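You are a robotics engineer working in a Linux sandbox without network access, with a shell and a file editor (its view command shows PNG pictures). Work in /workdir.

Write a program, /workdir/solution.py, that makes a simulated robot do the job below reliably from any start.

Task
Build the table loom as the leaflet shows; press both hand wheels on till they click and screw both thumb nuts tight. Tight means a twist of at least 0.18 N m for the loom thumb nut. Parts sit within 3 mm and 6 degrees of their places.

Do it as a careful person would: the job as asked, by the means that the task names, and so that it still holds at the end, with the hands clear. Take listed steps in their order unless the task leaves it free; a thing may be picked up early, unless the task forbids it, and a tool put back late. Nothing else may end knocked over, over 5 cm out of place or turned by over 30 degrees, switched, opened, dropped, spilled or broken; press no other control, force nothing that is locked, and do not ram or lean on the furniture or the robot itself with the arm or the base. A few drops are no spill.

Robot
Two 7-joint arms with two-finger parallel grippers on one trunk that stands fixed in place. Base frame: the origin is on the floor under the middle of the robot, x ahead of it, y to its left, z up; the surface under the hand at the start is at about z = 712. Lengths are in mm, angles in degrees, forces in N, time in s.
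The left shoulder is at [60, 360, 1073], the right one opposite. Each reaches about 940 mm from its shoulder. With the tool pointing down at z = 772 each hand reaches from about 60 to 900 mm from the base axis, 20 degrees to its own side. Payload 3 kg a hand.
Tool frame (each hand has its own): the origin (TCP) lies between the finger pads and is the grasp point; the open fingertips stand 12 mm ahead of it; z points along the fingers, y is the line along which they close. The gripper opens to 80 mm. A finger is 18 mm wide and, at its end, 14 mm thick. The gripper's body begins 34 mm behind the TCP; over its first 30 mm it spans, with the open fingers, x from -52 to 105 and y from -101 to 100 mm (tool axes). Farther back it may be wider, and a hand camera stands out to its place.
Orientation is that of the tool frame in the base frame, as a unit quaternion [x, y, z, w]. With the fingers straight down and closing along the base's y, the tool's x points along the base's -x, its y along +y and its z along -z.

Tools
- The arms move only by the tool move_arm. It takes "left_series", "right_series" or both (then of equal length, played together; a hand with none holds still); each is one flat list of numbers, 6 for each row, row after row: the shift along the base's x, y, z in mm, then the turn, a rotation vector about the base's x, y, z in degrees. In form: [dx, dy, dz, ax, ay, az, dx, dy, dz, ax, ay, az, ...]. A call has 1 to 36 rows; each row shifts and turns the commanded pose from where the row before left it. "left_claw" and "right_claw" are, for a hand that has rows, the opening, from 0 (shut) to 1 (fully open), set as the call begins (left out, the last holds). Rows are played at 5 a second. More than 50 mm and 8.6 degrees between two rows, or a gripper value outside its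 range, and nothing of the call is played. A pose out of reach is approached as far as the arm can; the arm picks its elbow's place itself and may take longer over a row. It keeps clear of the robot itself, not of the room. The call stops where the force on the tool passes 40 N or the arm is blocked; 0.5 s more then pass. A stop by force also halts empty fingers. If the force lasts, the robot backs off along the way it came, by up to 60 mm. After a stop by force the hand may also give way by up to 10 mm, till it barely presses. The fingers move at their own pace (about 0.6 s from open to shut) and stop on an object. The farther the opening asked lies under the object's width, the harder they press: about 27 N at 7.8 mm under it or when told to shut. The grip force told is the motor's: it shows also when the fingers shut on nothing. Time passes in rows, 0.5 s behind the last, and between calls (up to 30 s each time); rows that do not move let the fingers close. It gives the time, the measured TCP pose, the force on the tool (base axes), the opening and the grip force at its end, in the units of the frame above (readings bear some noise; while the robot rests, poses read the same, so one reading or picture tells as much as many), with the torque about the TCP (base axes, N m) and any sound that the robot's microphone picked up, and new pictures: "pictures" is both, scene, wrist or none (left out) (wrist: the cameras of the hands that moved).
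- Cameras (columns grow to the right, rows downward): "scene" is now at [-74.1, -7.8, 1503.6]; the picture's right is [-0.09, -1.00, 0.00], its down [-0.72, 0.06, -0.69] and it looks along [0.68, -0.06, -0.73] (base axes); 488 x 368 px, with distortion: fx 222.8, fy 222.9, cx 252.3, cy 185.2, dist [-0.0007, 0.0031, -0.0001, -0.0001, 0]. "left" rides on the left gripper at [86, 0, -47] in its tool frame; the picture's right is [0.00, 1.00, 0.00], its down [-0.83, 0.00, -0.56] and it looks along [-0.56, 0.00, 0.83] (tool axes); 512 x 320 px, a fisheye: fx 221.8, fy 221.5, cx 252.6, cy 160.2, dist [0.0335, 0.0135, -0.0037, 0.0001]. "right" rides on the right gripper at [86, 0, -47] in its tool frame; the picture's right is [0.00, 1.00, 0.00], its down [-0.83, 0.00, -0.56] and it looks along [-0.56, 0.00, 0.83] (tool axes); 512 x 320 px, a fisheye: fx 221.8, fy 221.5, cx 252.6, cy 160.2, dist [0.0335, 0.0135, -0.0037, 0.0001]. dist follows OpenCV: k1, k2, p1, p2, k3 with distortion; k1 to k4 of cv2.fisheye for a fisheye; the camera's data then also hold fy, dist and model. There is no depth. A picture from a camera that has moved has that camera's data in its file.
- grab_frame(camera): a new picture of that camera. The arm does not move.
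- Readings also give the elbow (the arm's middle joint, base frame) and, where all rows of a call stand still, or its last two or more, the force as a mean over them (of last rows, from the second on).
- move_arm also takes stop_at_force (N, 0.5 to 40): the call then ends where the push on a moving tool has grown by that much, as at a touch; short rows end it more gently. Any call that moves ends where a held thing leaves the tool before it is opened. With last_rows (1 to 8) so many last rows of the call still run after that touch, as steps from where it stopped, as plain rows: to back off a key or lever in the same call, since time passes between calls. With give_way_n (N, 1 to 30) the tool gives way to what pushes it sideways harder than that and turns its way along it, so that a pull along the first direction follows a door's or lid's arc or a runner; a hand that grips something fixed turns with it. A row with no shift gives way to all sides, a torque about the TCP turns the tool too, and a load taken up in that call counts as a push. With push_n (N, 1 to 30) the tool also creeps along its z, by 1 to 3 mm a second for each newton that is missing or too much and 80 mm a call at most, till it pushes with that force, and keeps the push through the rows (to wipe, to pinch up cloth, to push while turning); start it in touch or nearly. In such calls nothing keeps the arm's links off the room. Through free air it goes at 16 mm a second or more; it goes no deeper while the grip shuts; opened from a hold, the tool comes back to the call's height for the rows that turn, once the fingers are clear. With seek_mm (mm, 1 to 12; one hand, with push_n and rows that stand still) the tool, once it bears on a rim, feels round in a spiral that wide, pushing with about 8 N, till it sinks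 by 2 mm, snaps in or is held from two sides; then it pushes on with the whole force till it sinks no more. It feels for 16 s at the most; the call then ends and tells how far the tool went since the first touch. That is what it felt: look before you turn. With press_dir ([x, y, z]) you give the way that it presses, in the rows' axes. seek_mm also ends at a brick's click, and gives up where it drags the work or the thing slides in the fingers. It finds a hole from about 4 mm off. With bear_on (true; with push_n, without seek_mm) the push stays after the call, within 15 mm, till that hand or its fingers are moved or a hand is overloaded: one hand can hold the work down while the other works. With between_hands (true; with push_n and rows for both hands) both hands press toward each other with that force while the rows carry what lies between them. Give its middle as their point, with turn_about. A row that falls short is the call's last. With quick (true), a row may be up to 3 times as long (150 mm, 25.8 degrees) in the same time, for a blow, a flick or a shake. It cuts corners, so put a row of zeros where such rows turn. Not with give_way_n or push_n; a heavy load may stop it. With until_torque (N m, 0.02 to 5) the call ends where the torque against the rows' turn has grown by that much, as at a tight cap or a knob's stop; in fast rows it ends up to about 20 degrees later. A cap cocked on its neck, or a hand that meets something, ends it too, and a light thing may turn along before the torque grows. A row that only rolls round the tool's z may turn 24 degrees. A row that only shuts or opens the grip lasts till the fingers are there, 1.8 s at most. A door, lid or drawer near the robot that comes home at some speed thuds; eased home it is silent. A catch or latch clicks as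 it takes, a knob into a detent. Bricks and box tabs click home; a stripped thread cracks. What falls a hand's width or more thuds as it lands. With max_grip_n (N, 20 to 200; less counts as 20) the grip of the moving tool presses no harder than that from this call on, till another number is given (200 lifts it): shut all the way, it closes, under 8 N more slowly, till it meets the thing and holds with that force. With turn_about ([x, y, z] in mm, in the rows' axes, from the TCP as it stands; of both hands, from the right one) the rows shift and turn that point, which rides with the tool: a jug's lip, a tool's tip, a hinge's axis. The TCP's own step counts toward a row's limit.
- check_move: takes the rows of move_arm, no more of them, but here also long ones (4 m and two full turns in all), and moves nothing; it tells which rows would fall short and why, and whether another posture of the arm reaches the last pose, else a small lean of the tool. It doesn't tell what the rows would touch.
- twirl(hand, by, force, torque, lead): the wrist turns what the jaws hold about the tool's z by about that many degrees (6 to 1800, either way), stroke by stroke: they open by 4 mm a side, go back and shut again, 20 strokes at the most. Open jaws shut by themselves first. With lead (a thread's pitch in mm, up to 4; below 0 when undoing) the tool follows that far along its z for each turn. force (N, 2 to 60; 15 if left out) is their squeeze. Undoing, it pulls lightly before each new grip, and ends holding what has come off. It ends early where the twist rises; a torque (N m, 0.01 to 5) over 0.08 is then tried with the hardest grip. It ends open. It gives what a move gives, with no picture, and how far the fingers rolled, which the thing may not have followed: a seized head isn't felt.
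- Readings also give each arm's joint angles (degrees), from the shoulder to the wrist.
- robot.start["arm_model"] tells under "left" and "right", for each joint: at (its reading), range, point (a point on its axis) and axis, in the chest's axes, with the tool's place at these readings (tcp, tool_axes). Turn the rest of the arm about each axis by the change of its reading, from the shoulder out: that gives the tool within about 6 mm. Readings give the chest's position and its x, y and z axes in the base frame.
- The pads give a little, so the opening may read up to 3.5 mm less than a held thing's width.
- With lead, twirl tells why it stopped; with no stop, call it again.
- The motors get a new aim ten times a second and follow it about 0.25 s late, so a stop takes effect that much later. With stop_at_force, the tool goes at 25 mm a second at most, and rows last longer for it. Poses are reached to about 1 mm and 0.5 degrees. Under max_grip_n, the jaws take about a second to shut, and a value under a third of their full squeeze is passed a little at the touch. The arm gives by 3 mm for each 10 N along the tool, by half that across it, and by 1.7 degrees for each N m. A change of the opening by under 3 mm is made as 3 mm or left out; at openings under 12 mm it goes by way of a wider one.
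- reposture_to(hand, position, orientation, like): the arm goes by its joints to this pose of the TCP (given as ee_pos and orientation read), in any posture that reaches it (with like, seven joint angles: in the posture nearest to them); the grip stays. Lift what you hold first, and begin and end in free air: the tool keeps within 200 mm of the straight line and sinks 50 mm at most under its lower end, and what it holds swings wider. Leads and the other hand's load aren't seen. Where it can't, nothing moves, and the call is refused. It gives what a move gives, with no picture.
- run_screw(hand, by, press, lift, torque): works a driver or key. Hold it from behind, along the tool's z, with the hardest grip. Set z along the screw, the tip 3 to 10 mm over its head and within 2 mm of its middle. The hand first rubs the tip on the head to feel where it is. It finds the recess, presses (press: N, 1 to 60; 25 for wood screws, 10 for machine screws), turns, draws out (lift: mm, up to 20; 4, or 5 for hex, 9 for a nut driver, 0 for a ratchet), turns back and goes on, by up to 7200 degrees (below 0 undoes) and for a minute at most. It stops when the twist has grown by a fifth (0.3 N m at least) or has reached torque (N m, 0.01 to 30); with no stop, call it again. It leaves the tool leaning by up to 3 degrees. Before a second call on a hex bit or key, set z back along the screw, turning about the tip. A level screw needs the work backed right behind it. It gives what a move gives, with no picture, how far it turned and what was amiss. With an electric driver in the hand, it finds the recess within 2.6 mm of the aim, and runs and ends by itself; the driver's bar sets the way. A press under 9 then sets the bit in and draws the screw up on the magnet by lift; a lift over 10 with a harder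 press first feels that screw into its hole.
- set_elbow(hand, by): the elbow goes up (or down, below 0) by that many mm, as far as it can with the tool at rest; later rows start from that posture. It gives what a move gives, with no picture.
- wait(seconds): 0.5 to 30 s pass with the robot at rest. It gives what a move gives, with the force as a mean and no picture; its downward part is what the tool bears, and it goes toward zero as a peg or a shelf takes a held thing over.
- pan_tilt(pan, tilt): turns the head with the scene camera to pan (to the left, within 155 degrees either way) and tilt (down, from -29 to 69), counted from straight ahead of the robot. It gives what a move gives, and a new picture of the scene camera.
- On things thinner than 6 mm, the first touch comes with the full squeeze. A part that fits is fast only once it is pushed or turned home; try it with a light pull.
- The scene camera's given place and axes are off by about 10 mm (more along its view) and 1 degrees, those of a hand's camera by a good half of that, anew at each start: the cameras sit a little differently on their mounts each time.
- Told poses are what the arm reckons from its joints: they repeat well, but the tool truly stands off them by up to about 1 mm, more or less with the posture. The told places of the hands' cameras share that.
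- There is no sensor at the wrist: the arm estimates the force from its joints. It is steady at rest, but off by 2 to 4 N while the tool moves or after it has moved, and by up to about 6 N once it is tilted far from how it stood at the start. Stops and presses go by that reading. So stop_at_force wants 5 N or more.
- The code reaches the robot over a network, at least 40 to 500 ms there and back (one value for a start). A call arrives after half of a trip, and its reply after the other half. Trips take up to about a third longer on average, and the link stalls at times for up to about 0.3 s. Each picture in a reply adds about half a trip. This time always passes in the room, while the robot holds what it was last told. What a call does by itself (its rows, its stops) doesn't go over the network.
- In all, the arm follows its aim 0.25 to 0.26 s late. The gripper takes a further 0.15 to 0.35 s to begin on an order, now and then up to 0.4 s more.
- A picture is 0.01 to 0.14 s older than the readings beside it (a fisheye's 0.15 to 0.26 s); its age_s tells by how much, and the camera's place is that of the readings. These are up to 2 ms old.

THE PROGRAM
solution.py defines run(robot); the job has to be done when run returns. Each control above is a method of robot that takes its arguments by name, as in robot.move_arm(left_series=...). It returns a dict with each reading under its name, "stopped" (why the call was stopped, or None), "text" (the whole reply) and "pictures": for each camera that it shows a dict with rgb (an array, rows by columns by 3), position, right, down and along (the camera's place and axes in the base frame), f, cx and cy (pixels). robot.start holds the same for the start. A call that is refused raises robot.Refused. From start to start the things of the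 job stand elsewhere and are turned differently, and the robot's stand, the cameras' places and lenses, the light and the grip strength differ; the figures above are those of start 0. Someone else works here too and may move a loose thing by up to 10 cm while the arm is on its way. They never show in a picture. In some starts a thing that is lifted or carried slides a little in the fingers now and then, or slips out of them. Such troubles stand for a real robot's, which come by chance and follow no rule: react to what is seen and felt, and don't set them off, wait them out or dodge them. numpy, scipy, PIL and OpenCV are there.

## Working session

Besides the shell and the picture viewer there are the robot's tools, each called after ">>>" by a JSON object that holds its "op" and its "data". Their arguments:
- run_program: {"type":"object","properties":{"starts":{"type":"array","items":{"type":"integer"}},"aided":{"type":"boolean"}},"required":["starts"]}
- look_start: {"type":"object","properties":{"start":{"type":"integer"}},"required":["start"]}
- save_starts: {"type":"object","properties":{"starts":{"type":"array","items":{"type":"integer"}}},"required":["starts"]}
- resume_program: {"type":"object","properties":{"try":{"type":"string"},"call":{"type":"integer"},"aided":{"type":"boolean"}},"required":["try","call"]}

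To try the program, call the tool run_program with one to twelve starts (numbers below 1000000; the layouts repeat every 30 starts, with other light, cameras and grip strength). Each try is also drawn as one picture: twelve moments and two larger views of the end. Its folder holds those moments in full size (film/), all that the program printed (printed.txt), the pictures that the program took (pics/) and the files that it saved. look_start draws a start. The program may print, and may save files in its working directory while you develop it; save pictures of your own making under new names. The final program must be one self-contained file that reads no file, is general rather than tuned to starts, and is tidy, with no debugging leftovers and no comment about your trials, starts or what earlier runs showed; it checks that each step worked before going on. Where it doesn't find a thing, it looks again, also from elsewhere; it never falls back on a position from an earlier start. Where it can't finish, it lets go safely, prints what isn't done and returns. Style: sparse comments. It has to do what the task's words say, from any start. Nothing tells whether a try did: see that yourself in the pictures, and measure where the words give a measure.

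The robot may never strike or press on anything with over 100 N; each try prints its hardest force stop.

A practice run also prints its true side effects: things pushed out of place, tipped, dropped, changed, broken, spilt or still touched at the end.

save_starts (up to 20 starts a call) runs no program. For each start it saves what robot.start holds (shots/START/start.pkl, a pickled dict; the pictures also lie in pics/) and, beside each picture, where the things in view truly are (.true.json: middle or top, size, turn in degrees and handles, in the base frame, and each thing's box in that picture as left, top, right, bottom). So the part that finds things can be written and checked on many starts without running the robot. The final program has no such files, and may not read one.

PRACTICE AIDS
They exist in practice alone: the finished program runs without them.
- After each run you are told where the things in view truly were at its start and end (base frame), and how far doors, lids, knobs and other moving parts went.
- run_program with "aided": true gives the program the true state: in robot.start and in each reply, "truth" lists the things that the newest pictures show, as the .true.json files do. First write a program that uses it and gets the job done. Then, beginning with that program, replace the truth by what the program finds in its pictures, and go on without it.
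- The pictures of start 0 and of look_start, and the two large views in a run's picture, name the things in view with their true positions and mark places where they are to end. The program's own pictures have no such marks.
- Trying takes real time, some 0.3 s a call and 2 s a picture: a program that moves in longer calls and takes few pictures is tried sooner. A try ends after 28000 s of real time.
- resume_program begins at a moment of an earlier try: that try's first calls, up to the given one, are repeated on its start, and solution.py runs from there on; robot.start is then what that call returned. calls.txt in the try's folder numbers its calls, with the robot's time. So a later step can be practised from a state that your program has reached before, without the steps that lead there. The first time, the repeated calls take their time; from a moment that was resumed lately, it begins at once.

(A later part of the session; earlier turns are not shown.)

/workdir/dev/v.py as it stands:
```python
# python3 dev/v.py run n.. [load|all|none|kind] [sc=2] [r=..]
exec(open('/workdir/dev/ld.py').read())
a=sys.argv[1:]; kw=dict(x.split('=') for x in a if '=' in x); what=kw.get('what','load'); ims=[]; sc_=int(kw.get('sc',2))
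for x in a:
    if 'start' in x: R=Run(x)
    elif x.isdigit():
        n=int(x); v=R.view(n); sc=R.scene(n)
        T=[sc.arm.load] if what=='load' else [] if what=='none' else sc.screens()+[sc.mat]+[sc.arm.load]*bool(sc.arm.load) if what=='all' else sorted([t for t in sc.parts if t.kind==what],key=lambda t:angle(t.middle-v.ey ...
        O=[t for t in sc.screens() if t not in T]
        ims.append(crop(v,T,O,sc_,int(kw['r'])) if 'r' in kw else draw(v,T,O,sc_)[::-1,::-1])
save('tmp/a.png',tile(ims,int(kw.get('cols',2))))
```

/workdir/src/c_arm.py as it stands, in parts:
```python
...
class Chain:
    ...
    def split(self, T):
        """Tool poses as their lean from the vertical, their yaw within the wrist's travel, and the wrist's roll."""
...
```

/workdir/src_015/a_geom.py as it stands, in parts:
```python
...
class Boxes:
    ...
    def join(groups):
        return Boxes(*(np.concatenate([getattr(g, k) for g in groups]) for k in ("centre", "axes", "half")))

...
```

```bash
cd /workdir && W=210 ./L 016_start22 535 720 "kit \[" | head -150
```

```text
535 ===== yellow heddle cpu 1
535 carry yellow heddle[24.4 168.5 24.3] (yellow heddle)
535 inspect yellow heddle[24.4 168.5 24.3]
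539 track yellow heddle (v539) mark 2.03 [0.1 1.5 0.5 0.2 -0.7 -0.2] TRUE err[-0.3 0.9 0.8] yaw 180.0/90 tilt 0.5/0
541 track yellow heddle (v539,v541) mark 1.64 [0.5 1.6 1.6 -0.6 -0.2 -0.3] TRUE err[0 0.3 1.9] yaw 179.9/90 tilt 0.7/0
541 inspect -> yellow heddle[24.9 170.1 25.9] up[0 0 1.0]TRUE err[0 0.3 1.9] yaw 179.9/90 tilt 0.7/0
541 plan -> r c2.3 w9 o25 pick(l9 y179 m17) put(l9 y180 m36) hold[-1.0 0 81.9] yellow heddle
541 grasp yellow heddle[24.9 170.1 25.9] move
545 track yellow heddle (v545) mark 2.10 [-0.1 0.2 0 0.7 -0.2 0] TRUE err[-1.0 0.8 3.2] yaw 180.0/90 tilt 0.1/0
547 . r [737.8 60.6 801.9] F [-0.6 -0.1 1.6] w 25.3 
549 . r [738.0 61.0 827.2] F [-1.1 0 0.4] w 9.0 
549 put right [0 -16.0 20.0] [0 0 88.0]
553 track yellow heddle (v553) mark 1.82 [0.5 -0.3 0 -0.1 -0.2 -0.2] TRUE err[-1.4 0.2 2.7] yaw 0.6/90 tilt 0.3/0
553 track yellow heddle (v553) mark 1.82 [1.1 -0.3 -0.6 -0.1 -0.4 -0.2] TRUE err[-1.1 0.2 3.3] yaw 0.6/90 tilt 0.6/0
555 track yellow heddle (v555) mark 1.84 [0.3 -0.1 0 -0.2 0.1 -0.2] TRUE err[-0.6 0.8 2.9] yaw 0.2/90 tilt 0.5/0
555 track yellow heddle (v555) mark 1.83 [0.7 -0.1 -0.3 -0.2 -0.1 -0.2] TRUE err[-0.4 0.8 3.2] yaw 0.2/90 tilt 0.3/0
557 . r [714.8 -124.9 836.2] F [0.2 0.5 1.8] w 9.0 touch
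558 . r [714.8 -124.9 836.2] F [-0.5 0.3 0.9] w 9.0 touch
558 lower -> True miss[0.8 0.5 0.9 0 -0.3 0]
561 track yellow heddle (v561) mark 1.35 [0.1 0.6 0.2 -0.1 0 -0.1] TRUE err[-1.6 0.2 3.0] yaw 0.2/90 tilt 0.1/0
561 track yellow heddle (v561) mark 1.36 [0.6 0.8 1.0 0.2 -0.4 -0.1] TRUE err[-1.1 0.4 3.8] yaw 0.1/90 tilt 0.5/0
561 shows_seated -> True
561 ===== bar cpu 3
561 carry bar[-171.7 29.3 -1.5] (bar)
561 plan -> r c1.8 w52 o68 pick(l0 y90 m47) put(l0 y180 m31) hold[0 0 3.0] bar
561 grasp bar[-171.7 29.3 -1.5] move
565 track bar (v565) mark 1.30 [-0.8 1.8 0.1 0 0.4 -0.1] TRUE err[-0.8 1.4 2.7] yaw 90.0/0 tilt 0.3/0
567 . r [542.4 -78.7 736.5] F [0 0.2 1.6] w 67.6 
569 . r [541.5 -79.2 761.2] F [0.3 -0.4 0.4] w 51.1 
569 put right [0 0 107.0] [0 0 27.0]
572 track bar (v572) mark 0.99 [0.5 -0.3 -0.2 0 -0.2 -0.3] TRUE err[-0.4 0.2 2.6] yaw 179.9/90 tilt 0.4/0
572 track bar (v572) mark 0.98 [0.5 -0.3 -0.2 0 -0.2 -0.3] TRUE err[-0.3 0.2 2.6] yaw 179.9/90 tilt 0.4/0
574 track bar (v574) mark 0.93 [0.1 -0.2 -0.2 0 -0.3 -0.2] TRUE err[-1.2 0.5 2.3] yaw 0.3/90 tilt 0.4/0
574 track bar (v574) mark 0.92 [0.1 -0.2 -0.2 0 -0.3 -0.2] TRUE err[-1.2 0.5 2.3] yaw 0.3/90 tilt 0.4/0
576 . r [715.8 -109.4 844.3] F [0.1 -0.2 2.3] w 51.1 touch
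576 lower -> True miss[0.1 0.1 0.3 0 0.2 0.2]
579 track bar (v579) mark 0.84 [-0.1 0.1 0.4 0 0.2 0.1] TRUE err[-0.7 0.6 2.7] yaw 0.3/90 tilt 0.2/0
579 track bar (v579) mark 0.85 [2.6 0.1 1.1 0.1 0.8 0] TRUE err[2.0 0.7 3.4] yaw 0.2/90 tilt 0.9/0
579 shows_seated -> True
579 ===== far nut cpu 4
579 carry nut[-177.9 -199.7 -7.0] (far nut)
579 inspect nut[-177.9 -199.7 -7.0]
583 track nut (v583) mark 1.35 [0.1 -0.4 -0.1 0.3 1.6 -0.1] TRUE err[13.5 149.1 2.8] yaw 2.9/155 tilt 1.6/0
585 track nut (v583,v585) mark 1.35 [-0.7 -0.6 0 1.2 1.4 0.1] TRUE err[13.9 149.2 3.3] yaw 3.1/155 tilt 1.9/0
585 identify (v583,v585) nut[-178.6 -200.4 -7.1] mark 1.35 rival 1.04 up [0 0 1.0]
585 inspect -> nut[-178.6 -200.4 -7.1] up[0 0 1.0]TRUE err[13.9 149.2 3.3] yaw 173.8/155 tilt 0/0
585 plan -> r c1.4 w24 o40 pick(l0 y13 m36) put(l0 y110 m21) hold[0 0 10.0] far nut
585 grasp nut[-178.6 -200.4 -7.1] move
587 track nut (v587) mark 1.57 [0.1 0.2 0 0 0.2 0] TRUE err[13.9 149.8 3.5] yaw 173.8/155 tilt 0.2/0
589 . r [536.8 -308.6 738.0] F [-0.5 0.4 2.0] w 40.0 
591 . r [536.5 -308.5 762.9] F [0.5 0.4 1.2] w 24.6 
591 put right [60.0 0 124.5] [0 0 11.0]
594 track nut (v594) mark 1.50 [-0.6 0.4 -0.1 0 0.2 0] TRUE err[251.4 349.1 166.7] yaw 90.0/155 tilt 0.3/0
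594 track nut (v594) mark 1.55 [-1.4 0.5 0.5 0 0.1 0] TRUE err[251.1 349.9 166.1] yaw 90.0/155 tilt 0.3/0
596 track nut (v596) mark 1.44 [-0.7 0.5 -0.3 0 0.3 0] TRUE err[252.9 348.6 146.6] yaw 89.8/155 tilt 0.1/0
596 track nut (v596) mark 1.49 [-1.2 0.5 0.1 0 0.5 0] TRUE err[252.7 349.1 146.2] yaw 89.8/155 tilt 0.2/0
598 . r [776.5 -109.9 869.7] F [0.4 0.8 2.8] w 24.6 touch
598 lower -> True miss[0.3 -0.6 0.2 -0.1 0.2 0.1]
601 track nut (v601) mark 1.71 [-0.3 -0.3 -0.2 -0.8 -0.6 0] TRUE err[252.0 349.0 135.1] yaw 90.2/155 tilt 0.9/0
601 track nut (v601) mark 1.71 [-0.2 -0.5 0 -1.4 -1.1 -0.8] TRUE err[252.1 348.8 135.3] yaw 89.3/155 tilt 1.7/0
601 shows_seated -> True
601 ===== far nut cpu 8
601 tighten far nut
602 . r [774.8 -109.3 897.7] F [0.4 -0.4 1.4] w 37.7 
603 track nut (v603) mark 1.73 [0 0.3 -0.4 -0.3 0.1 0] TRUE err[252.9 349.7 134.6] yaw 90.1/155 tilt 0.2/0
604 . r [776.3 -109.0 882.1] F [-1.3 0.6 2.3] w 37.7 
605 . r [776.2 -109.3 862.7] F [0.3 0.2 3.1] w 37.7 
606 . twirl r [775.1 -109.1 862.1] F [-0.2 -1.3 0.9] w 39.3 fingers rolled: 540.0 | strokes: 5
607 . r [775.4 -108.1 862.9] F [-0.9 -0.2 1.9] w 39.3 
608 . twirl r [775.2 -108.8 861.4] F [0.2 -0.3 2.0] w 39.8 fingers rolled: 540.0 | strokes: 5
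609 . r [775.1 -107.8 863.4] F [0.4 -0.2 2.6] w 39.8 
610 . twirl r [775.7 -110.7 862.0] F [-0.9 0.2 0.7] w 37.7 fingers rolled: 540.0 | strokes: 5
611 . r [775.1 -108.1 863.3] F [0.5 -0.7 1.2] w 37.7 
612 . twirl r [775.7 -109.7 863.4] F [-1.4 1.6 1.0] w 37.5 fingers rolled: 540.0 | strokes: 5
613 . r [775.3 -108.7 863.4] F [-0.1 0.5 1.0] w 37.5 
614 . twirl r [775.4 -108.8 863.0] F [1.0 -0.4 2.2] w 37.5 fingers rolled: 21.0 | strokes: 2 | stopped: the twist at the wrist rose to the torque asked for
615 . r [775.6 -108.6 898.5] F [0.4 -1.5 0.8] w 37.5 
616 track nut (v616) mark 1.51 [0.1 -0.2 -0.1 -0.4 1.6 0] TRUE err[251.7 351.0 128.5] yaw 89.9/155 tilt 1.7/0
616 track nut (v616) mark 1.53 [-0.2 -0.3 0.2 0.3 3.3 0.1] TRUE err[251.3 350.9 128.8] yaw 90.0/155 tilt 3.4/0
616 shows_seated -> True
616 ===== near nut cpu 9
616 carry nut[-193.2 -348.2 -7.1] (near nut)
616 inspect nut[-193.2 -348.2 -7.1]
619 track nut (v619) mark 1.60 [0.8 -0.3 -0.1 -0.5 1.8 0] TRUE err[-0.2 1.8 3.2] yaw 178.6/155 tilt 1.9/0
621 track nut (v619,v621) mark 1.31 [1.2 -2.6 0.4 0.7 -1.4 0.1] TRUE err[-0.5 1.4 2.9] yaw 178.7/155 tilt 1.5/0
621 identify (v619,v621) nut[-192.2 -351.0 -6.9] mark 1.35 rival 1.01 up [0 0 1.0]
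621 inspect -> nut[-192.2 -351.0 -6.9] up[0 0 1.0]TRUE err[-0.8 1.3 2.8] yaw 4.8/155 tilt 0/0
621 plan -> r c1.3 w24 o40 pick(l0 y-95 m35) put(l0 y79 m39) hold[0 0 10.0] near nut
621 grasp nut[-192.2 -351.0 -6.9] move
623 track nut (v623) mark 1.48 [0.1 2.7 -0.2 0.1 0 0.1] TRUE err[0.8 1.2 3.5] yaw 4.8/155 tilt 0.1/0
625 . r [524.7 -456.4 738.2] F [0.2 -0.3 1.2] w 39.8 
627 . r [524.5 -455.8 763.0] F [0.6 -0.2 1.5] w 23.0 
627 put right [-60.0 0 124.5] [0 0 11.0]
629 track nut (v629) mark 1.29 [-1.4 0.3 -0.8 -0.1 0.9 0] TRUE err[-0.3 0.4 3.6] yaw 179.9/147 tilt 0.6/0
629 track nut (v629) mark 1.41 [-2.2 0.4 -0.4 -0.1 1.8 0] TRUE err[-0.4 1.0 3.2] yaw 179.9/147 tilt 1.5/0
631 track nut (v631) mark 1.49 [-0.3 0.5 0 0 -0.1 0] TRUE err[-0.8 1.2 3.1] yaw 179.8/147 tilt 0.3/1
631 track nut (v631) mark 1.49 [-1.1 0.5 0.5 0 -0.5 0] TRUE err[-0.7 2.0 2.7] yaw 179.8/147 tilt 0.6/1
632 . r [654.4 -110.4 869.4] F [-0.1 -0.4 2.6] w 23.0 touch
632 lower -> True miss[0.5 -0.2 -0.1 -0.1 0 0]
635 track nut (v635) mark 1.55 [0.6 -0.2 -0.2 -0.3 0.3 0] TRUE err[-0.8 0.7 3.1] yaw 179.7/147 tilt 0.4/0
635 track nut (v635) mark 1.57 [0.6 -0.2 -0.2 -0.8 0.6 0.2] TRUE err[-0.8 0.7 3.1] yaw 179.9/147 tilt 0.9/0
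635 shows_seated -> True
635 ===== near nut cpu 13
635 tighten near nut
636 . r [654.0 -107.0 898.3] F [-0.3 -1.9 1.0] w 38.0 
637 track nut (v637) mark 1.56 [0.1 -0.1 -0.1 -0.3 0 0] TRUE err[-1.3 0.9 3.1] yaw 179.7/147 tilt 0.2/0
638 . r [653.9 -107.0 883.1] F [0.2 -1.4 0.3] w 38.0 
639 . r [654.2 -106.8 863.0] F [-0.4 0.4 2.5] w 38.0 
640 . twirl r [654.4 -108.2 861.7] F [0.5 -1.7 1.3] w 37.7 fingers rolled: 540.0 | strokes: 4
641 . r [653.5 -106.7 863.4] F [0.7 -1.3 1.2] w 37.7 
642 . twirl r [653.8 -107.9 862.4] F [0.5 -1.0 1.7] w 37.7 fingers rolled: 540.0 | strokes: 4
643 . r [653.9 -106.8 863.6] F [0.3 -1.7 1.5] w 37.7 
644 . twirl r [654.1 -108.8 861.6] F [-0.8 -0.9 1.1] w 23.7 heard: pop, thud, thud, thud | fingers rolled: 180.0 | strokes: 3 | stopped: it has come off its thread and is still held
645 . r [653.7 -108.5 896.4] F [1.0 -0.8 -6.0] w 23.5 
645 !! TROUBLE the nut does not get tight
645 ===== near nut cpu 13
645 tighten near nut
646 . r [653.3 -107.4 899.0] F [1.5 -0.7 1.0] w 38.4 
647 track nut (v647) mark 0.42 [1.3 1.5 0.9 0 0.1 0] TRUE err[-10.3 2.9 -0.8] yaw 180.0/142 tilt 0.2/5
648 . r [650.6 -106.9 884.0] F [-0.4 0.3 1.1] w 38.4 
649 . r [650.1 -106.9 879.5] F [0.4 -1.1 2.4] w 38.4 touch
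650 . r [650.2 -106.8 881.4] F [-0.1 -0.7 0.9] w 38.4 
651 . r [651.1 -107.1 879.5] F [-0.5 -0.2 1.0] w 38.4 touch
652 . r [650.8 -106.9 880.7] F [-0.1 0.2 0.5] w 38.4 
653 . r [650.8 -106.9 879.1] F [0.2 0.3 1.8] w 38.4 touch
654 . r [650.9 -106.9 880.7] F [0 -0.5 1.6] w 38.4 
655 . r [650.4 -107.0 895.8] F [0.4 -1.2 0.7] w 38.4 
656 . r [650.3 -75.5 913.3] F [0.6 0.8 1.8] w 80.0 
657 track nut (v657) mark 0.28 [-0.1 -0.2 -0.1 0 -0.1 0] TRUE err[-13.1 0.4 -2.4] yaw 0.2/143 tilt 0.1/6
657 track nut (v657) mark 0.53 [11.6 0.2 1.9 -1.8 -1.6 0] TRUE err[-1.4 0.9 -0.4] yaw 0.3/143 tilt 2.3/6
657 shows_seated -> False !!
658 . r [660.3 -106.5 921.0] F [-1.9 0.6 1.7] w 80.0 
659 track nut (v657,v659) mark 0.30 [-0.5 -0.1 -0.3 0 0 0] TRUE err[-13.1 0 -2.6] yaw 0.5/143 tilt 0.1/6
659 track nut (v657,v659) mark 0.59 [12.4 0.8 1.8 0.6 -16.3 -0.7] TRUE err[-0.3 0.9 -0.5] yaw 179.6/143 tilt 16.3/6
659 shows_seated -> False !!
660 . r [650.7 -137.8 914.4] F [0.4 -0.1 1.7] w 80.0 
661 track nut (v657,v659,v661) mark 0.26 [-1.2 0.3 -0.2 -0.2 -0.3 0] TRUE err[-13.0 -0.9 -2.6] yaw 0.4/143 tilt 0.2/6
661 track nut (v657,v659,v661) mark 0.48 [8.9 -0.2 5.7 8.5 5.5 0.2] TRUE err[-2.9 -1.4 3.4] yaw 0.9/143 tilt 10.3/6
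661 shows_seated -> False !!
661 !! TROUBLE the nut does not sit right
661 ===== near nut cpu 15
661 carry nut[-51.1 -0.2 130.2] (near nut)
661 inspect nut[-51.1 -0.2 130.2]
663 track nut (v663) mark 1.44 [2.3 1.9 0.1 -3.0 0.5 0.4] TRUE err[-0.7 1.3 3.4] yaw 0.9/143 tilt 8.3/6
665 track nut (v663,v665) mark 1.37 [3.0 0.6 -0.7 -4.8 1.4 0.7] TRUE err[-0.9 0.9 2.7] yaw 1.2/143 tilt 8.1/6
665 identify (v663,v665) nut[-51.0 -0.6 6.5] mark 00 rival 00 up [0 0 1.0]
665 inspect -> nut[-48.1 0.4 129.5] up[0.1 -0.1 1.0]TRUE err[-0.9 0.9 2.7] yaw 1.2/143 tilt 8.1/6
665 plan -> r c0.9 w24 o40 pick(l8 y160 m35) put(l0 y70 m39) hold[0 0 7.0] near nut
665 grasp nut[-48.1 0.4 129.5] move
667 track nut (v667) mark 0.88 [0.6 0.7 0 -0.1 -0.1 0.1] TRUE err[-1.1 0.4 2.7] yaw 1.2/143 tilt 7.9/6
```

```bash
cd /workdir && export OMP_NUM_THREADS=1 OPENBLAS_NUM_THREADS=1 && cat > dev/tr.py <<'E'
# python3 dev/tr.py run n.. : truth in true kit frame
import sys,pickle,numpy as np
d=sys.argv[1]; S={x['n']:x for x in pickle.load(open(f'/workdir/runs/{d}/snaps.pkl','rb'))[0]}; n=int(d.split('start')[1])
K=np.array([715,-110-{4:100,13:100,21:100,23:50}.get(n%30,0),732])
for n in sys.argv[2:]:
    print(n,'; '.join('%s %s y%d t%d'%(t['name'].split()[-1],','.join('%d'%x for x in t['centre']-K),t['yaw'],t['tilt']) for t in sorted(S[int(n)]['truth'],key=lambda t:t['name'])))
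E
python3 dev/tr.py 016_start22 603 616 637 647; python3 dev/v.py 016_start22 637 647 what=none sc=1 cols=2; ls runs/016_start22/film
```

```text
603 key -58,-100,51 y90 t0; key -58,100,51 y-90 t0; key 62,-100,51 y-90 t0; key 61,100,51 y-90 t0; heddle 1,16,59 y-90 t0; beam -6,101,30 y-90 t90; beam -5,-100,30 y-90 t90; wheel -79,101,30 y-90 t90; rod 2,63,42 y90 t90; rod 2,-62,42 y-90 t90; shuttle -140,-100,-6 y-90 t0; side -58,0,56 y-90 t0; side 61,0,56 y90 t0; nut -192,-348,-8 y155 t0; bar 2,0,107 y90 t0; heddle 2,-15,59 y-90 t0
616 key -62,-98,51 y89 t0; key -59,102,51 y-91 t0; key 92,-45,-5 y-46 t90; key 61,101,51 y-91 t0; heddle 0,18,59 y-90 t0; beam -6,101,30 y-90 t90; beam -10,-99,30 y-90 t90; wheel -79,102,30 y-90 t90; rod 1,63,42 y90 t90; rod -2,-61,42 y-90 t90; shuttle -140,-100,-6 y-90 t0; side -60,2,56 y-91 t0; side 60,1,56 y89 t0; nut -192,-348,-8 y155 t0; bar 0,2,107 y90 t0; heddle 0,-15,59 y-90 t0
637 key -62,-98,51 y89 t0; key -59,102,51 y-91 t0; key 92,-45,-5 y-46 t90; key 61,101,51 y-91 t0; heddle 0,18,59 y-90 t0; beam -6,101,30 y-90 t90; beam -10,-99,30 y-90 t90; wheel -79,102,30 y-90 t90; rod 1,63,42 y90 t90; rod -2,-61,42 y-90 t90; shuttle -140,-100,-6 y-90 t0; side -60,2,56 y-91 t0; side 60,1,56 y89 t0; nut -60,2,124 y-33 t0; bar 0,2,107 y90 t0; heddle 0,-15,59 y-90 t0
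647 key -764,-578,-719 y70 t90; key -61,102,60 y-89 t5; key 89,-45,-5 y-45 t90; key 59,101,51 y-90 t4; heddle 1,17,64 y-90 t4; beam -11,101,35 y-90 t86; beam -7,-99,35 y-90 t86; wheel -85,101,40 y-87 t86; rod -2,64,47 y89 t94; rod 1,-61,46 y-90 t86; shuttle -142,-99,-6 y-90 t0; side -59,2,65 y-89 t5; side 60,1,57 y90 t4; nut -53,2,129 y142 t5; bar 5,2,112 y89 t4; heddle 2,-15,64 y-90 t4
00_0s.png
01_46s.png
02_118s.png
03_168s.png
04_242s.png
05_335s.png
06_520s.png
07_712s.png
08_875s.png
09_1062s.png
10_1353s.png
11_1548s.png
```

View /workdir/tmp/a.png

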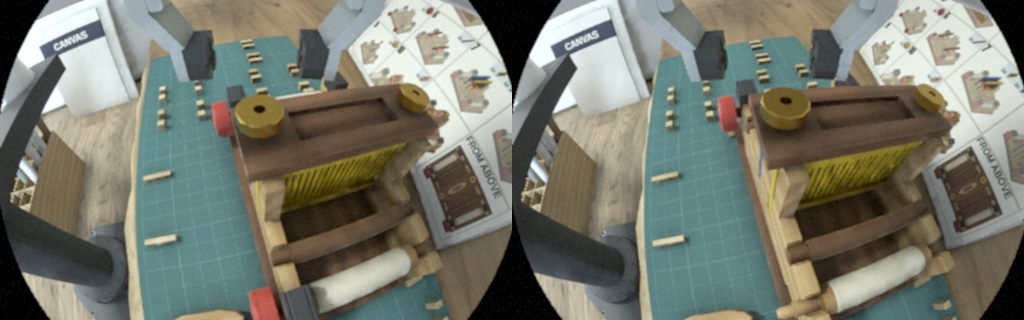

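```bash
cd /workdir && cat > dev/p0.py <<'E'
import numpy as np
K=np.array([715,-110,732])
def T(robot,tag,cam='scene',only=('key','beam','wheel','side','nut')):
    r=robot.grab_frame(camera=cam)
    print(tag,'; '.join('%s %s t%d'%(t['name'].split()[-1][0],','.join('%d'%x for x in t['centre']-K),t['tilt']) for t in sorted(r['truth'],key=lambda t:t['name']) if t['name'].split()[-1] in only))
def X(r): return ' | '.join(l for l in r['text'].split('\n') if l.startswith(('heard','fingers','strokes','stopped','right_ft','right_wrist','right_ee')))
E
cat dev/p0.py - > solution.py <<'E'
def run(robot):
    T(robot,'before','right')
    print(X(robot.twirl(hand='right',by=540,force=15,torque=0.28,lead=1.0)))
    T(robot,'after','right')
E
sed -n 604,616p runs/016_start22/calls.txt
```

```text
604 974.4 s move_arm
605 976.0 s move_arm
606 1017.7 s twirl
607 1018.7 s move_arm
608 1061.9 s twirl
609 1062.9 s move_arm
610 1104.6 s twirl
611 1105.6 s move_arm
612 1147.5 s twirl
613 1148.5 s move_arm
614 1162.6 s twirl
615 1164.4 s move_arm
616 1164.7 s grab_frame
```

>>> {"op": "resume_program", "data": {"try": "016_start22", "call": 613, "aided": true}}

```text
start 22: the program ran to its end; ended at 1165 s after 3 calls; force stops 0; side effects: none; picture: runs/017_start22/film.png
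truly, at the start (base frame, mm): loom side middle [665.0, 235.0, 784.0], turned 0.0 degrees; loom side middle [665.0, 175.0, 784.0], turned 0.0 degrees; loom beam middle [727.0, -285.0, 731.0], turned -90.0 degrees; loom rod middle [735.0, -405.0, 726.0], turned -90.0 degrees; blue heddle middle [740.0, 115.0, 757.0], turned -90.0 degrees; loom beam middle [727.0, -345.0, 731.0], turned -90.0 degrees; loom rod middle [735.0, -455.0, 726.0], turned -90.0 degrees; yellow heddle middle [740.0, 60.0, 757.0], turned -90.0 degrees; bearing key middle [514.0, 191.0, 731.0], turned 138.0 degrees; bearing key middle [511.0, 139.0, 731.0], turned -61.0 degrees; bearing key middle [606.0, -14.0, 731.0], turned -21.0 degrees; bearing key middle [630.0, 95.0, 731.0], turned -146.0 degrees; loom top bar middle [543.0, -80.0, 731.0], turned 0.0 degrees; loom shuttle middle [575.0, -210.0, 726.0], turned -90.0 degrees; loom hand wheel middle [580.0, -284.0, 738.0], turned -90.0 degrees; loom thumb nut middle [523.0, -458.0, 724.0], turned 155.0 degrees
truly, at the end (base frame, mm): loom side middle [657.0, -110.0, 788.0], turned -90.0 degrees; loom side middle [777.0, -110.0, 788.0], turned 90.0 degrees; loom beam middle [709.0, -9.0, 762.0], turned -90.0 degrees; loom rod middle [717.0, -47.0, 774.0], turned 90.0 degrees; blue heddle middle [716.0, -94.0, 791.0], turned -90.0 degrees; loom beam middle [710.0, -210.0, 762.0], turned -90.0 degrees; loom rod middle [717.0, -172.0, 774.0], turned -90.0 degrees; yellow heddle middle [716.0, -125.0, 791.0], turned -90.0 degrees; bearing key middle [657.0, -210.0, 783.0], turned 90.0 degrees; bearing key middle [657.0, -10.0, 783.0], turned -90.0 degrees; bearing key middle [776.0, -210.0, 783.0], turned -90.0 degrees; bearing key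 middle [777.0, -9.0, 783.0], turned -90.0 degrees; loom top bar middle [717.0, -109.0, 839.0], turned 90.0 degrees; loom shuttle middle [575.0, -210.0, 726.0], turned -90.0 degrees; loom hand wheel middle [636.0, -9.0, 762.0], turned -90.0 degrees; loom thumb nut middle [523.0, -458.0, 724.0], turned 155.0 degrees
before k -58,-100,51 t0; k -58,100,51 t0; k 61,-100,51 t0; k 61,100,51 t0; b -6,101,30 t90; b -5,-100,30 t90; w -79,101,30 t90; s -58,0,56 t0; s 61,0,56 t0; n -192,-348,-8 t0
right_ee_pos: [777.1, -108.6, 863.2] | right_wrist_force: [0.6, -0.4, 2.4] | right_ft_torque: [-0.08, -0.01, -0.07] | fingers rolled: 40.0 | strokes: 2 | stopped: the twist at the wrist rose to the torque asked for
after k -58,-100,51 t0; k -58,100,51 t0; k 61,-100,51 t0; k 62,101,51 t0; b -6,101,30 t90; b -5,-100,30 t90; w -79,101,30 t90; s -58,0,56 t0; s 62,0,56 t0; n -192,-348,-8 t0
```

```bash
cd /workdir && cat dev/p0.py - > solution.py <<'E'
def run(robot):
    def mv(rows,**k): return robot.move_arm(right_series=[float(x) for x in np.ravel(rows)],**k)
    def H(r): return ' '.join(l for l in r['text'].split('\n') if l.startswith(('heard','stopped')))
    print('free',[mv([0,0,0,0,0,3])['right_ft_torque'][2] for _ in range(12)])
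    for g in (20,200):
        r=mv([0]*6,right_claw=0,max_grip_n=g); r=mv([0]*18); print('grip',r['right_width'],r['right_gripper_force'],r['right_ft_torque'],r['right_wrist_force'])
        out=[]
        for k in range(26):
            r=mv([0,0,0,0,0,-3]); q=r['right_orientation']
            out.append('%.0f:%.2f%s'%(np.degrees(2*np.arctan2(q[1],q[0])),r['right_ft_torque'][2],H(r)))
        print(' '.join(out),r['right_width'])
        mv([0]*6,right_claw=.48,max_grip_n=200)
        T(robot,'after','right')
        mv([[0,0,0,0,0,7.8]]*10)
E
```

```text
(no output)
```

>>> {"op": "resume_program", "data": {"try": "016_start22", "call": 613, "aided": true}}

```text
start 22: the program ran to its end; ended at 1228 s after 74 calls; force stops 0; side effects: none; picture: runs/018_start22/film.png
truly, at the start (base frame, mm): loom side middle [665.0, 235.0, 784.0], turned 0.0 degrees; loom side middle [665.0, 175.0, 784.0], turned 0.0 degrees; loom beam middle [727.0, -285.0, 731.0], turned -90.0 degrees; loom rod middle [735.0, -405.0, 726.0], turned -90.0 degrees; blue heddle middle [740.0, 115.0, 757.0], turned -90.0 degrees; loom beam middle [727.0, -345.0, 731.0], turned -90.0 degrees; loom rod middle [735.0, -455.0, 726.0], turned -90.0 degrees; yellow heddle middle [740.0, 60.0, 757.0], turned -90.0 degrees; bearing key middle [514.0, 191.0, 731.0], turned 138.0 degrees; bearing key middle [511.0, 139.0, 731.0], turned -61.0 degrees; bearing key middle [606.0, -14.0, 731.0], turned -21.0 degrees; bearing key middle [630.0, 95.0, 731.0], turned -146.0 degrees; loom top bar middle [543.0, -80.0, 731.0], turned 0.0 degrees; loom shuttle middle [575.0, -210.0, 726.0], turned -90.0 degrees; loom hand wheel middle [580.0, -284.0, 738.0], turned -90.0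 degrees; loom thumb nut middle [523.0, -458.0, 724.0], turned 155.0 degrees
truly, at the end (base frame, mm): loom side middle [655.0, -110.0, 788.0], turned -91.0 degrees; loom side middle [775.0, -110.0, 788.0], turned 89.0 degrees; loom beam middle [709.0, -10.0, 762.0], turned -90.0 degrees; loom rod middle [717.0, -48.0, 774.0], turned 90.0 degrees; blue heddle middle [715.0, -94.0, 791.0], turned -90.0 degrees; loom beam middle [707.0, -210.0, 762.0], turned -90.0 degrees; loom rod middle [715.0, -172.0, 774.0], turned -91.0 degrees; yellow heddle middle [714.0, -126.0, 791.0], turned -90.0 degrees; bearing key middle [655.0, -209.0, 783.0], turned 89.0 degrees; bearing key middle [656.0, -10.0, 783.0], turned -91.0 degrees; bearing key middle [774.0, -210.0, 783.0], turned -91.0 degrees; bearing key middle [777.0, -10.0, 783.0], turned -91.0 degrees; loom top bar middle [716.0, -110.0, 839.0], turned 90.0 degrees; loom shuttle middle [575.0, -210.0, 726.0], turned -90.0 degrees; loom hand wheel middle [635.0, -9.0, 762.0], turned -90.0 degrees; loom thumb nut middle [523.0, -458.0, 724.0], turned 155.0 degrees
free [-0.03, -0.03, -0.06, -0.11, 0.0, 0.0, 0.0, -0.04, -0.07, -0.01, 0.0, -0.02]
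grip 24.6 16.9 [-0.01, -0.23, 0.04] [2.7, 1.1, 1.1]
-88:0.02 269:0.02 266:0.04 263:-0.03 260:-0.01 257:0.03 254:0.06 251:0.07 248:0.07 245:0.04 242:0.07 239:0.07 236:0.09 233:0.07 230:-0.01 227:-0.06 224:-0.07 220:-0.13 218:-0.07 215:0.08 212:0.15 209:0.22 206:0.10 203:0.06 200:0.07 197:0.09 24.6
after k -58,-100,51 t0; k -59,100,51 t0; k 61,-99,51 t0; k 61,101,51 t0; b -6,101,30 t90; b -6,-99,30 t90; w -80,101,30 t90; s -59,0,56 t0; s 61,1,56 t0; n -192,-348,-8 t0
grip 24.8 42.5 [-0.15, -0.17, -0.07] [1.9, 0.4, 0.6]
-88:0.16 269:0.04 266:0.00 263:-0.08 259:-0.18 257:-0.10 254:0.17 252:0.27 249:0.36 246:0.41 243:0.47 240:0.44 237:0.46 234:0.47 231:0.56 228:0.44 225:0.38 222:0.36 218:0.34 216:0.28 212:0.24 209:0.19 206:0.10 203:0.08 200:0.00 197:-0.08 24.2
after k -60,-99,51 t0; k -59,100,51 t0; k 59,-100,51 t0; k 62,100,51 t0; b -6,100,30 t90; b -8,-100,30 t90; w -80,101,30 t90; s -60,0,56 t0; s 60,0,56 t0; n -192,-348,-8 t0
```

```bash
cd /workdir && cat dev/p0.py - > solution.py <<'E'
def run(robot):
    def mv(rows,**k): return robot.move_arm(right_series=[float(x) for x in np.ravel(rows)],**k)
    def H(r): return ' '.join(l[:90] for l in r['text'].split('\n') if l.startswith(('heard','stopped')))
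    def yaw(r): q=r['right_orientation']; return np.degrees(2*np.arctan2(q[1],q[0]))
    def nut():
        t=[t for t in robot.grab_frame(camera='right')['truth'] if 'nut' in t['name']][0]; return t['yaw'],(t['centre']-K).tolist()
    w=lambda a:(a+180)%360-180
    print(robot.start['right_joint angles']); y0=yaw(robot.start)+64; r=robot.start; n0=nut()[0]; stops=0
    for k in range(26):
        r=mv([[0,0,0,0,0,w(y0-yaw(r))/7]]*7+[[0]*6])
        r=mv([0]*6,right_claw=0,max_grip_n=20); r=mv([0]*12); g=r['right_width']; t0=r['right_ft_torque'][2]; n1=nut()[0]
        r=mv([[0,0,0,0,0,-8]]*16,until_torque=0.25); n2,c=nut()
        print(k,'w',g,r['right_width'],'snap %d'%w(n1-n0),'hand %d nut %d'%(w(yaw(r)-y0),w(n2-n1)),c,'T',t0,r['right_ft_torque'][2],H(r)); n0=n2
        stops+=bool(r['stopped'])
        r=mv([0]*6,right_claw=.42)
        if stops>5: break
    T(robot,'after','right')
E
```

```text
(no output)
```

>>> {"op": "resume_program", "data": {"try": "016_start22", "call": 639, "aided": true}}

```text
start 22: the program ran to its end; ended at 1478 s after 163 calls; force stops 0; side effects: none; picture: runs/019_start22/film.png
truly, at the start (base frame, mm): loom side middle [665.0, 235.0, 784.0], turned 0.0 degrees; loom side middle [665.0, 175.0, 784.0], turned 0.0 degrees; loom beam middle [727.0, -285.0, 731.0], turned -90.0 degrees; loom rod middle [735.0, -405.0, 726.0], turned -90.0 degrees; blue heddle middle [740.0, 115.0, 757.0], turned -90.0 degrees; loom beam middle [727.0, -345.0, 731.0], turned -90.0 degrees; loom rod middle [735.0, -455.0, 726.0], turned -90.0 degrees; yellow heddle middle [740.0, 60.0, 757.0], turned -90.0 degrees; bearing key middle [514.0, 191.0, 731.0], turned 138.0 degrees; bearing key middle [511.0, 139.0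, 731.0], turned -61.0 degrees; bearing key middle [606.0, -14.0, 731.0], turned -21.0 degrees; bearing key middle [630.0, 95.0, 731.0], turned -146.0 degrees; loom top bar middle [543.0, -80.0, 731.0], turned 0.0 degrees; loom shuttle middle [575.0, -210.0, 726.0], turned -90.0 degrees; loom hand wheel middle [580.0, -284.0, 738.0], turned -90.0 degrees; loom thumb nut middle [523.0, -458.0, 724.0], turned 155.0 degrees
truly, at the end (base frame, mm): loom side middle [654.0, -108.0, 788.0], turned -91.0 degrees; loom side middle [774.0, -109.0, 788.0], turned 89.0 degrees; loom beam middle [708.0, -8.0, 762.0], turned -90.0 degrees; loom rod middle [716.0, -46.0, 774.0], turned 90.0 degrees; blue heddle middle [714.0, -92.0, 791.0], turned -90.0 degrees; loom beam middle [705.0, -209.0, 762.0], turned -90.0 degrees; loom rod middle [713.0, -170.0, 774.0], turned -90.0 degrees; yellow heddle middle [715.0, -124.0, 791.0], turned -90.0 degrees; bearing key middle [653.0, -208.0, 783.0], turned 89.0 degrees; bearing key middle [655.0, -8.0, 783.0], turned -91.0 degrees; bearing key middle [807.0, -155.0, 727.0], turned -46.0 degrees; bearing key middle [775.0, -9.0, 783.0], turned -91.0 degrees; loom top bar middle [715.0, -108.0, 839.0], turned 90.0 degrees; loom shuttle middle [575.0, -210.0, 726.0], turned -90.0 degrees; loom hand wheel middle [634.0, -8.0, 762.0], turned -90.0 degrees; loom thumb nut middle [654.0, -108.0, 850.0], turned -47.0 degrees
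[8.6, 33.2, 15.6, 105.1, -12.0, 43.5, -44.3]
0 w 25.1 24.8 snap 0 hand -128 nut -127 [-61.0, 1.0, 124.0] T -0.05 -0.18 
1 w 24.4 23.7 snap 0 hand -128 nut -122 [-61.0, 1.0, 124.0] T -0.21 -0.2 
2 w 23.7 23.7 snap -6 hand -127 nut -128 [-61.0, 1.0, 123.0] T -0.18 -0.04 
3 w 24.4 23.7 snap -2 hand -128 nut -133 [-61.0, 2.0, 123.0] T -0.07 -0.09 
4 w 24.4 23.7 snap 0 hand -128 nut -135 [-61.0, 2.0, 123.0] T -0.11 -0.07 
5 w 24.6 23.7 snap 0 hand -128 nut -135 [-61.0, 2.0, 122.0] T -0.03 -0.15 
6 w 24.4 24.4 snap 0 hand -127 nut -128 [-61.0, 2.0, 122.0] T -0.15 -0.06 
7 w 25.1 25.1 snap -1 hand -128 nut -128 [-61.0, 2.0, 122.0] T -0.14 -0.14 
8 w 25.3 25.3 snap 0 hand -128 nut -128 [-61.0, 2.0, 121.0] T -0.11 -0.12 
9 w 25.1 25.1 snap 0 hand -128 nut -127 [-61.0, 2.0, 121.0] T -0.11 -0.08 
10 w 24.6 23.7 snap -1 hand -128 nut -118 [-61.0, 2.0, 120.0] T -0.15 -0.14 
11 w 24.2 23.7 snap -1 hand -127 nut -132 [-61.0, 2.0, 120.0] T -0.12 -0.12 
12 w 24.4 24.4 snap -1 hand -128 nut -129 [-61.0, 2.0, 120.0] T -0.15 -0.18 
13 w 24.8 24.8 snap 0 hand -128 nut -129 [-61.0, 2.0, 119.0] T -0.1 -0.16 
14 w 25.3 25.3 snap 0 hand -128 nut -128 [-61.0, 2.0, 119.0] T -0.18 -0.2 
15 w 25.3 25.3 snap 0 hand -127 nut -128 [-61.0, 2.0, 119.0] T -0.1 -0.11 
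16 w 24.6 23.5 snap 0 hand -117 nut -105 [-61.0, 2.0, 118.0] T -0.14 -0.22 stopped in row 16 (right hand): the torque grew by the amount asked; the commanded pose is
17 w 25.1 23.5 snap 0 hand -28 nut 0 [-61.0, 2.0, 118.0] T -0.15 0.13 stopped in row 5 (right hand): the torque grew by the amount asked; the commanded pose is 
18 w 24.8 23.5 snap -1 hand -28 nut 0 [-61.0, 2.0, 118.0] T -0.15 -0.03 stopped in row 5 (right hand): the torque grew by the amount asked; the commanded pose is 
19 w 25.1 24.4 snap 0 hand -127 nut 0 [-61.0, 2.0, 118.0] T 0.03 0.08 
20 w 24.8 23.5 snap 0 hand -28 nut 0 [-61.0, 2.0, 118.0] T -0.16 0.0 stopped in row 5 (right hand): the torque grew by the amount asked; the commanded pose is 
21 w 24.8 24.8 snap 0 hand -41 nut -1 [-61.0, 2.0, 118.0] T -0.01 -0.12 stopped in row 7 (right hand): the torque grew by the amount asked; the commanded pose is 
22 w 25.1 24.2 snap 0 hand -35 nut 0 [-61.0, 2.0, 118.0] T 0.0 0.05 stopped in row 6 (right hand): the torque grew by the amount asked; the commanded pose is 
after k -62,-98,51 t0; k -60,102,51 t0; k 92,-45,-5 t90; k 60,101,51 t0; b -7,102,30 t90; b -10,-99,30 t90; w -81,102,30 t90; s -61,2,56 t0; s 59,1,56 t0; n -61,2,118 t0
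```

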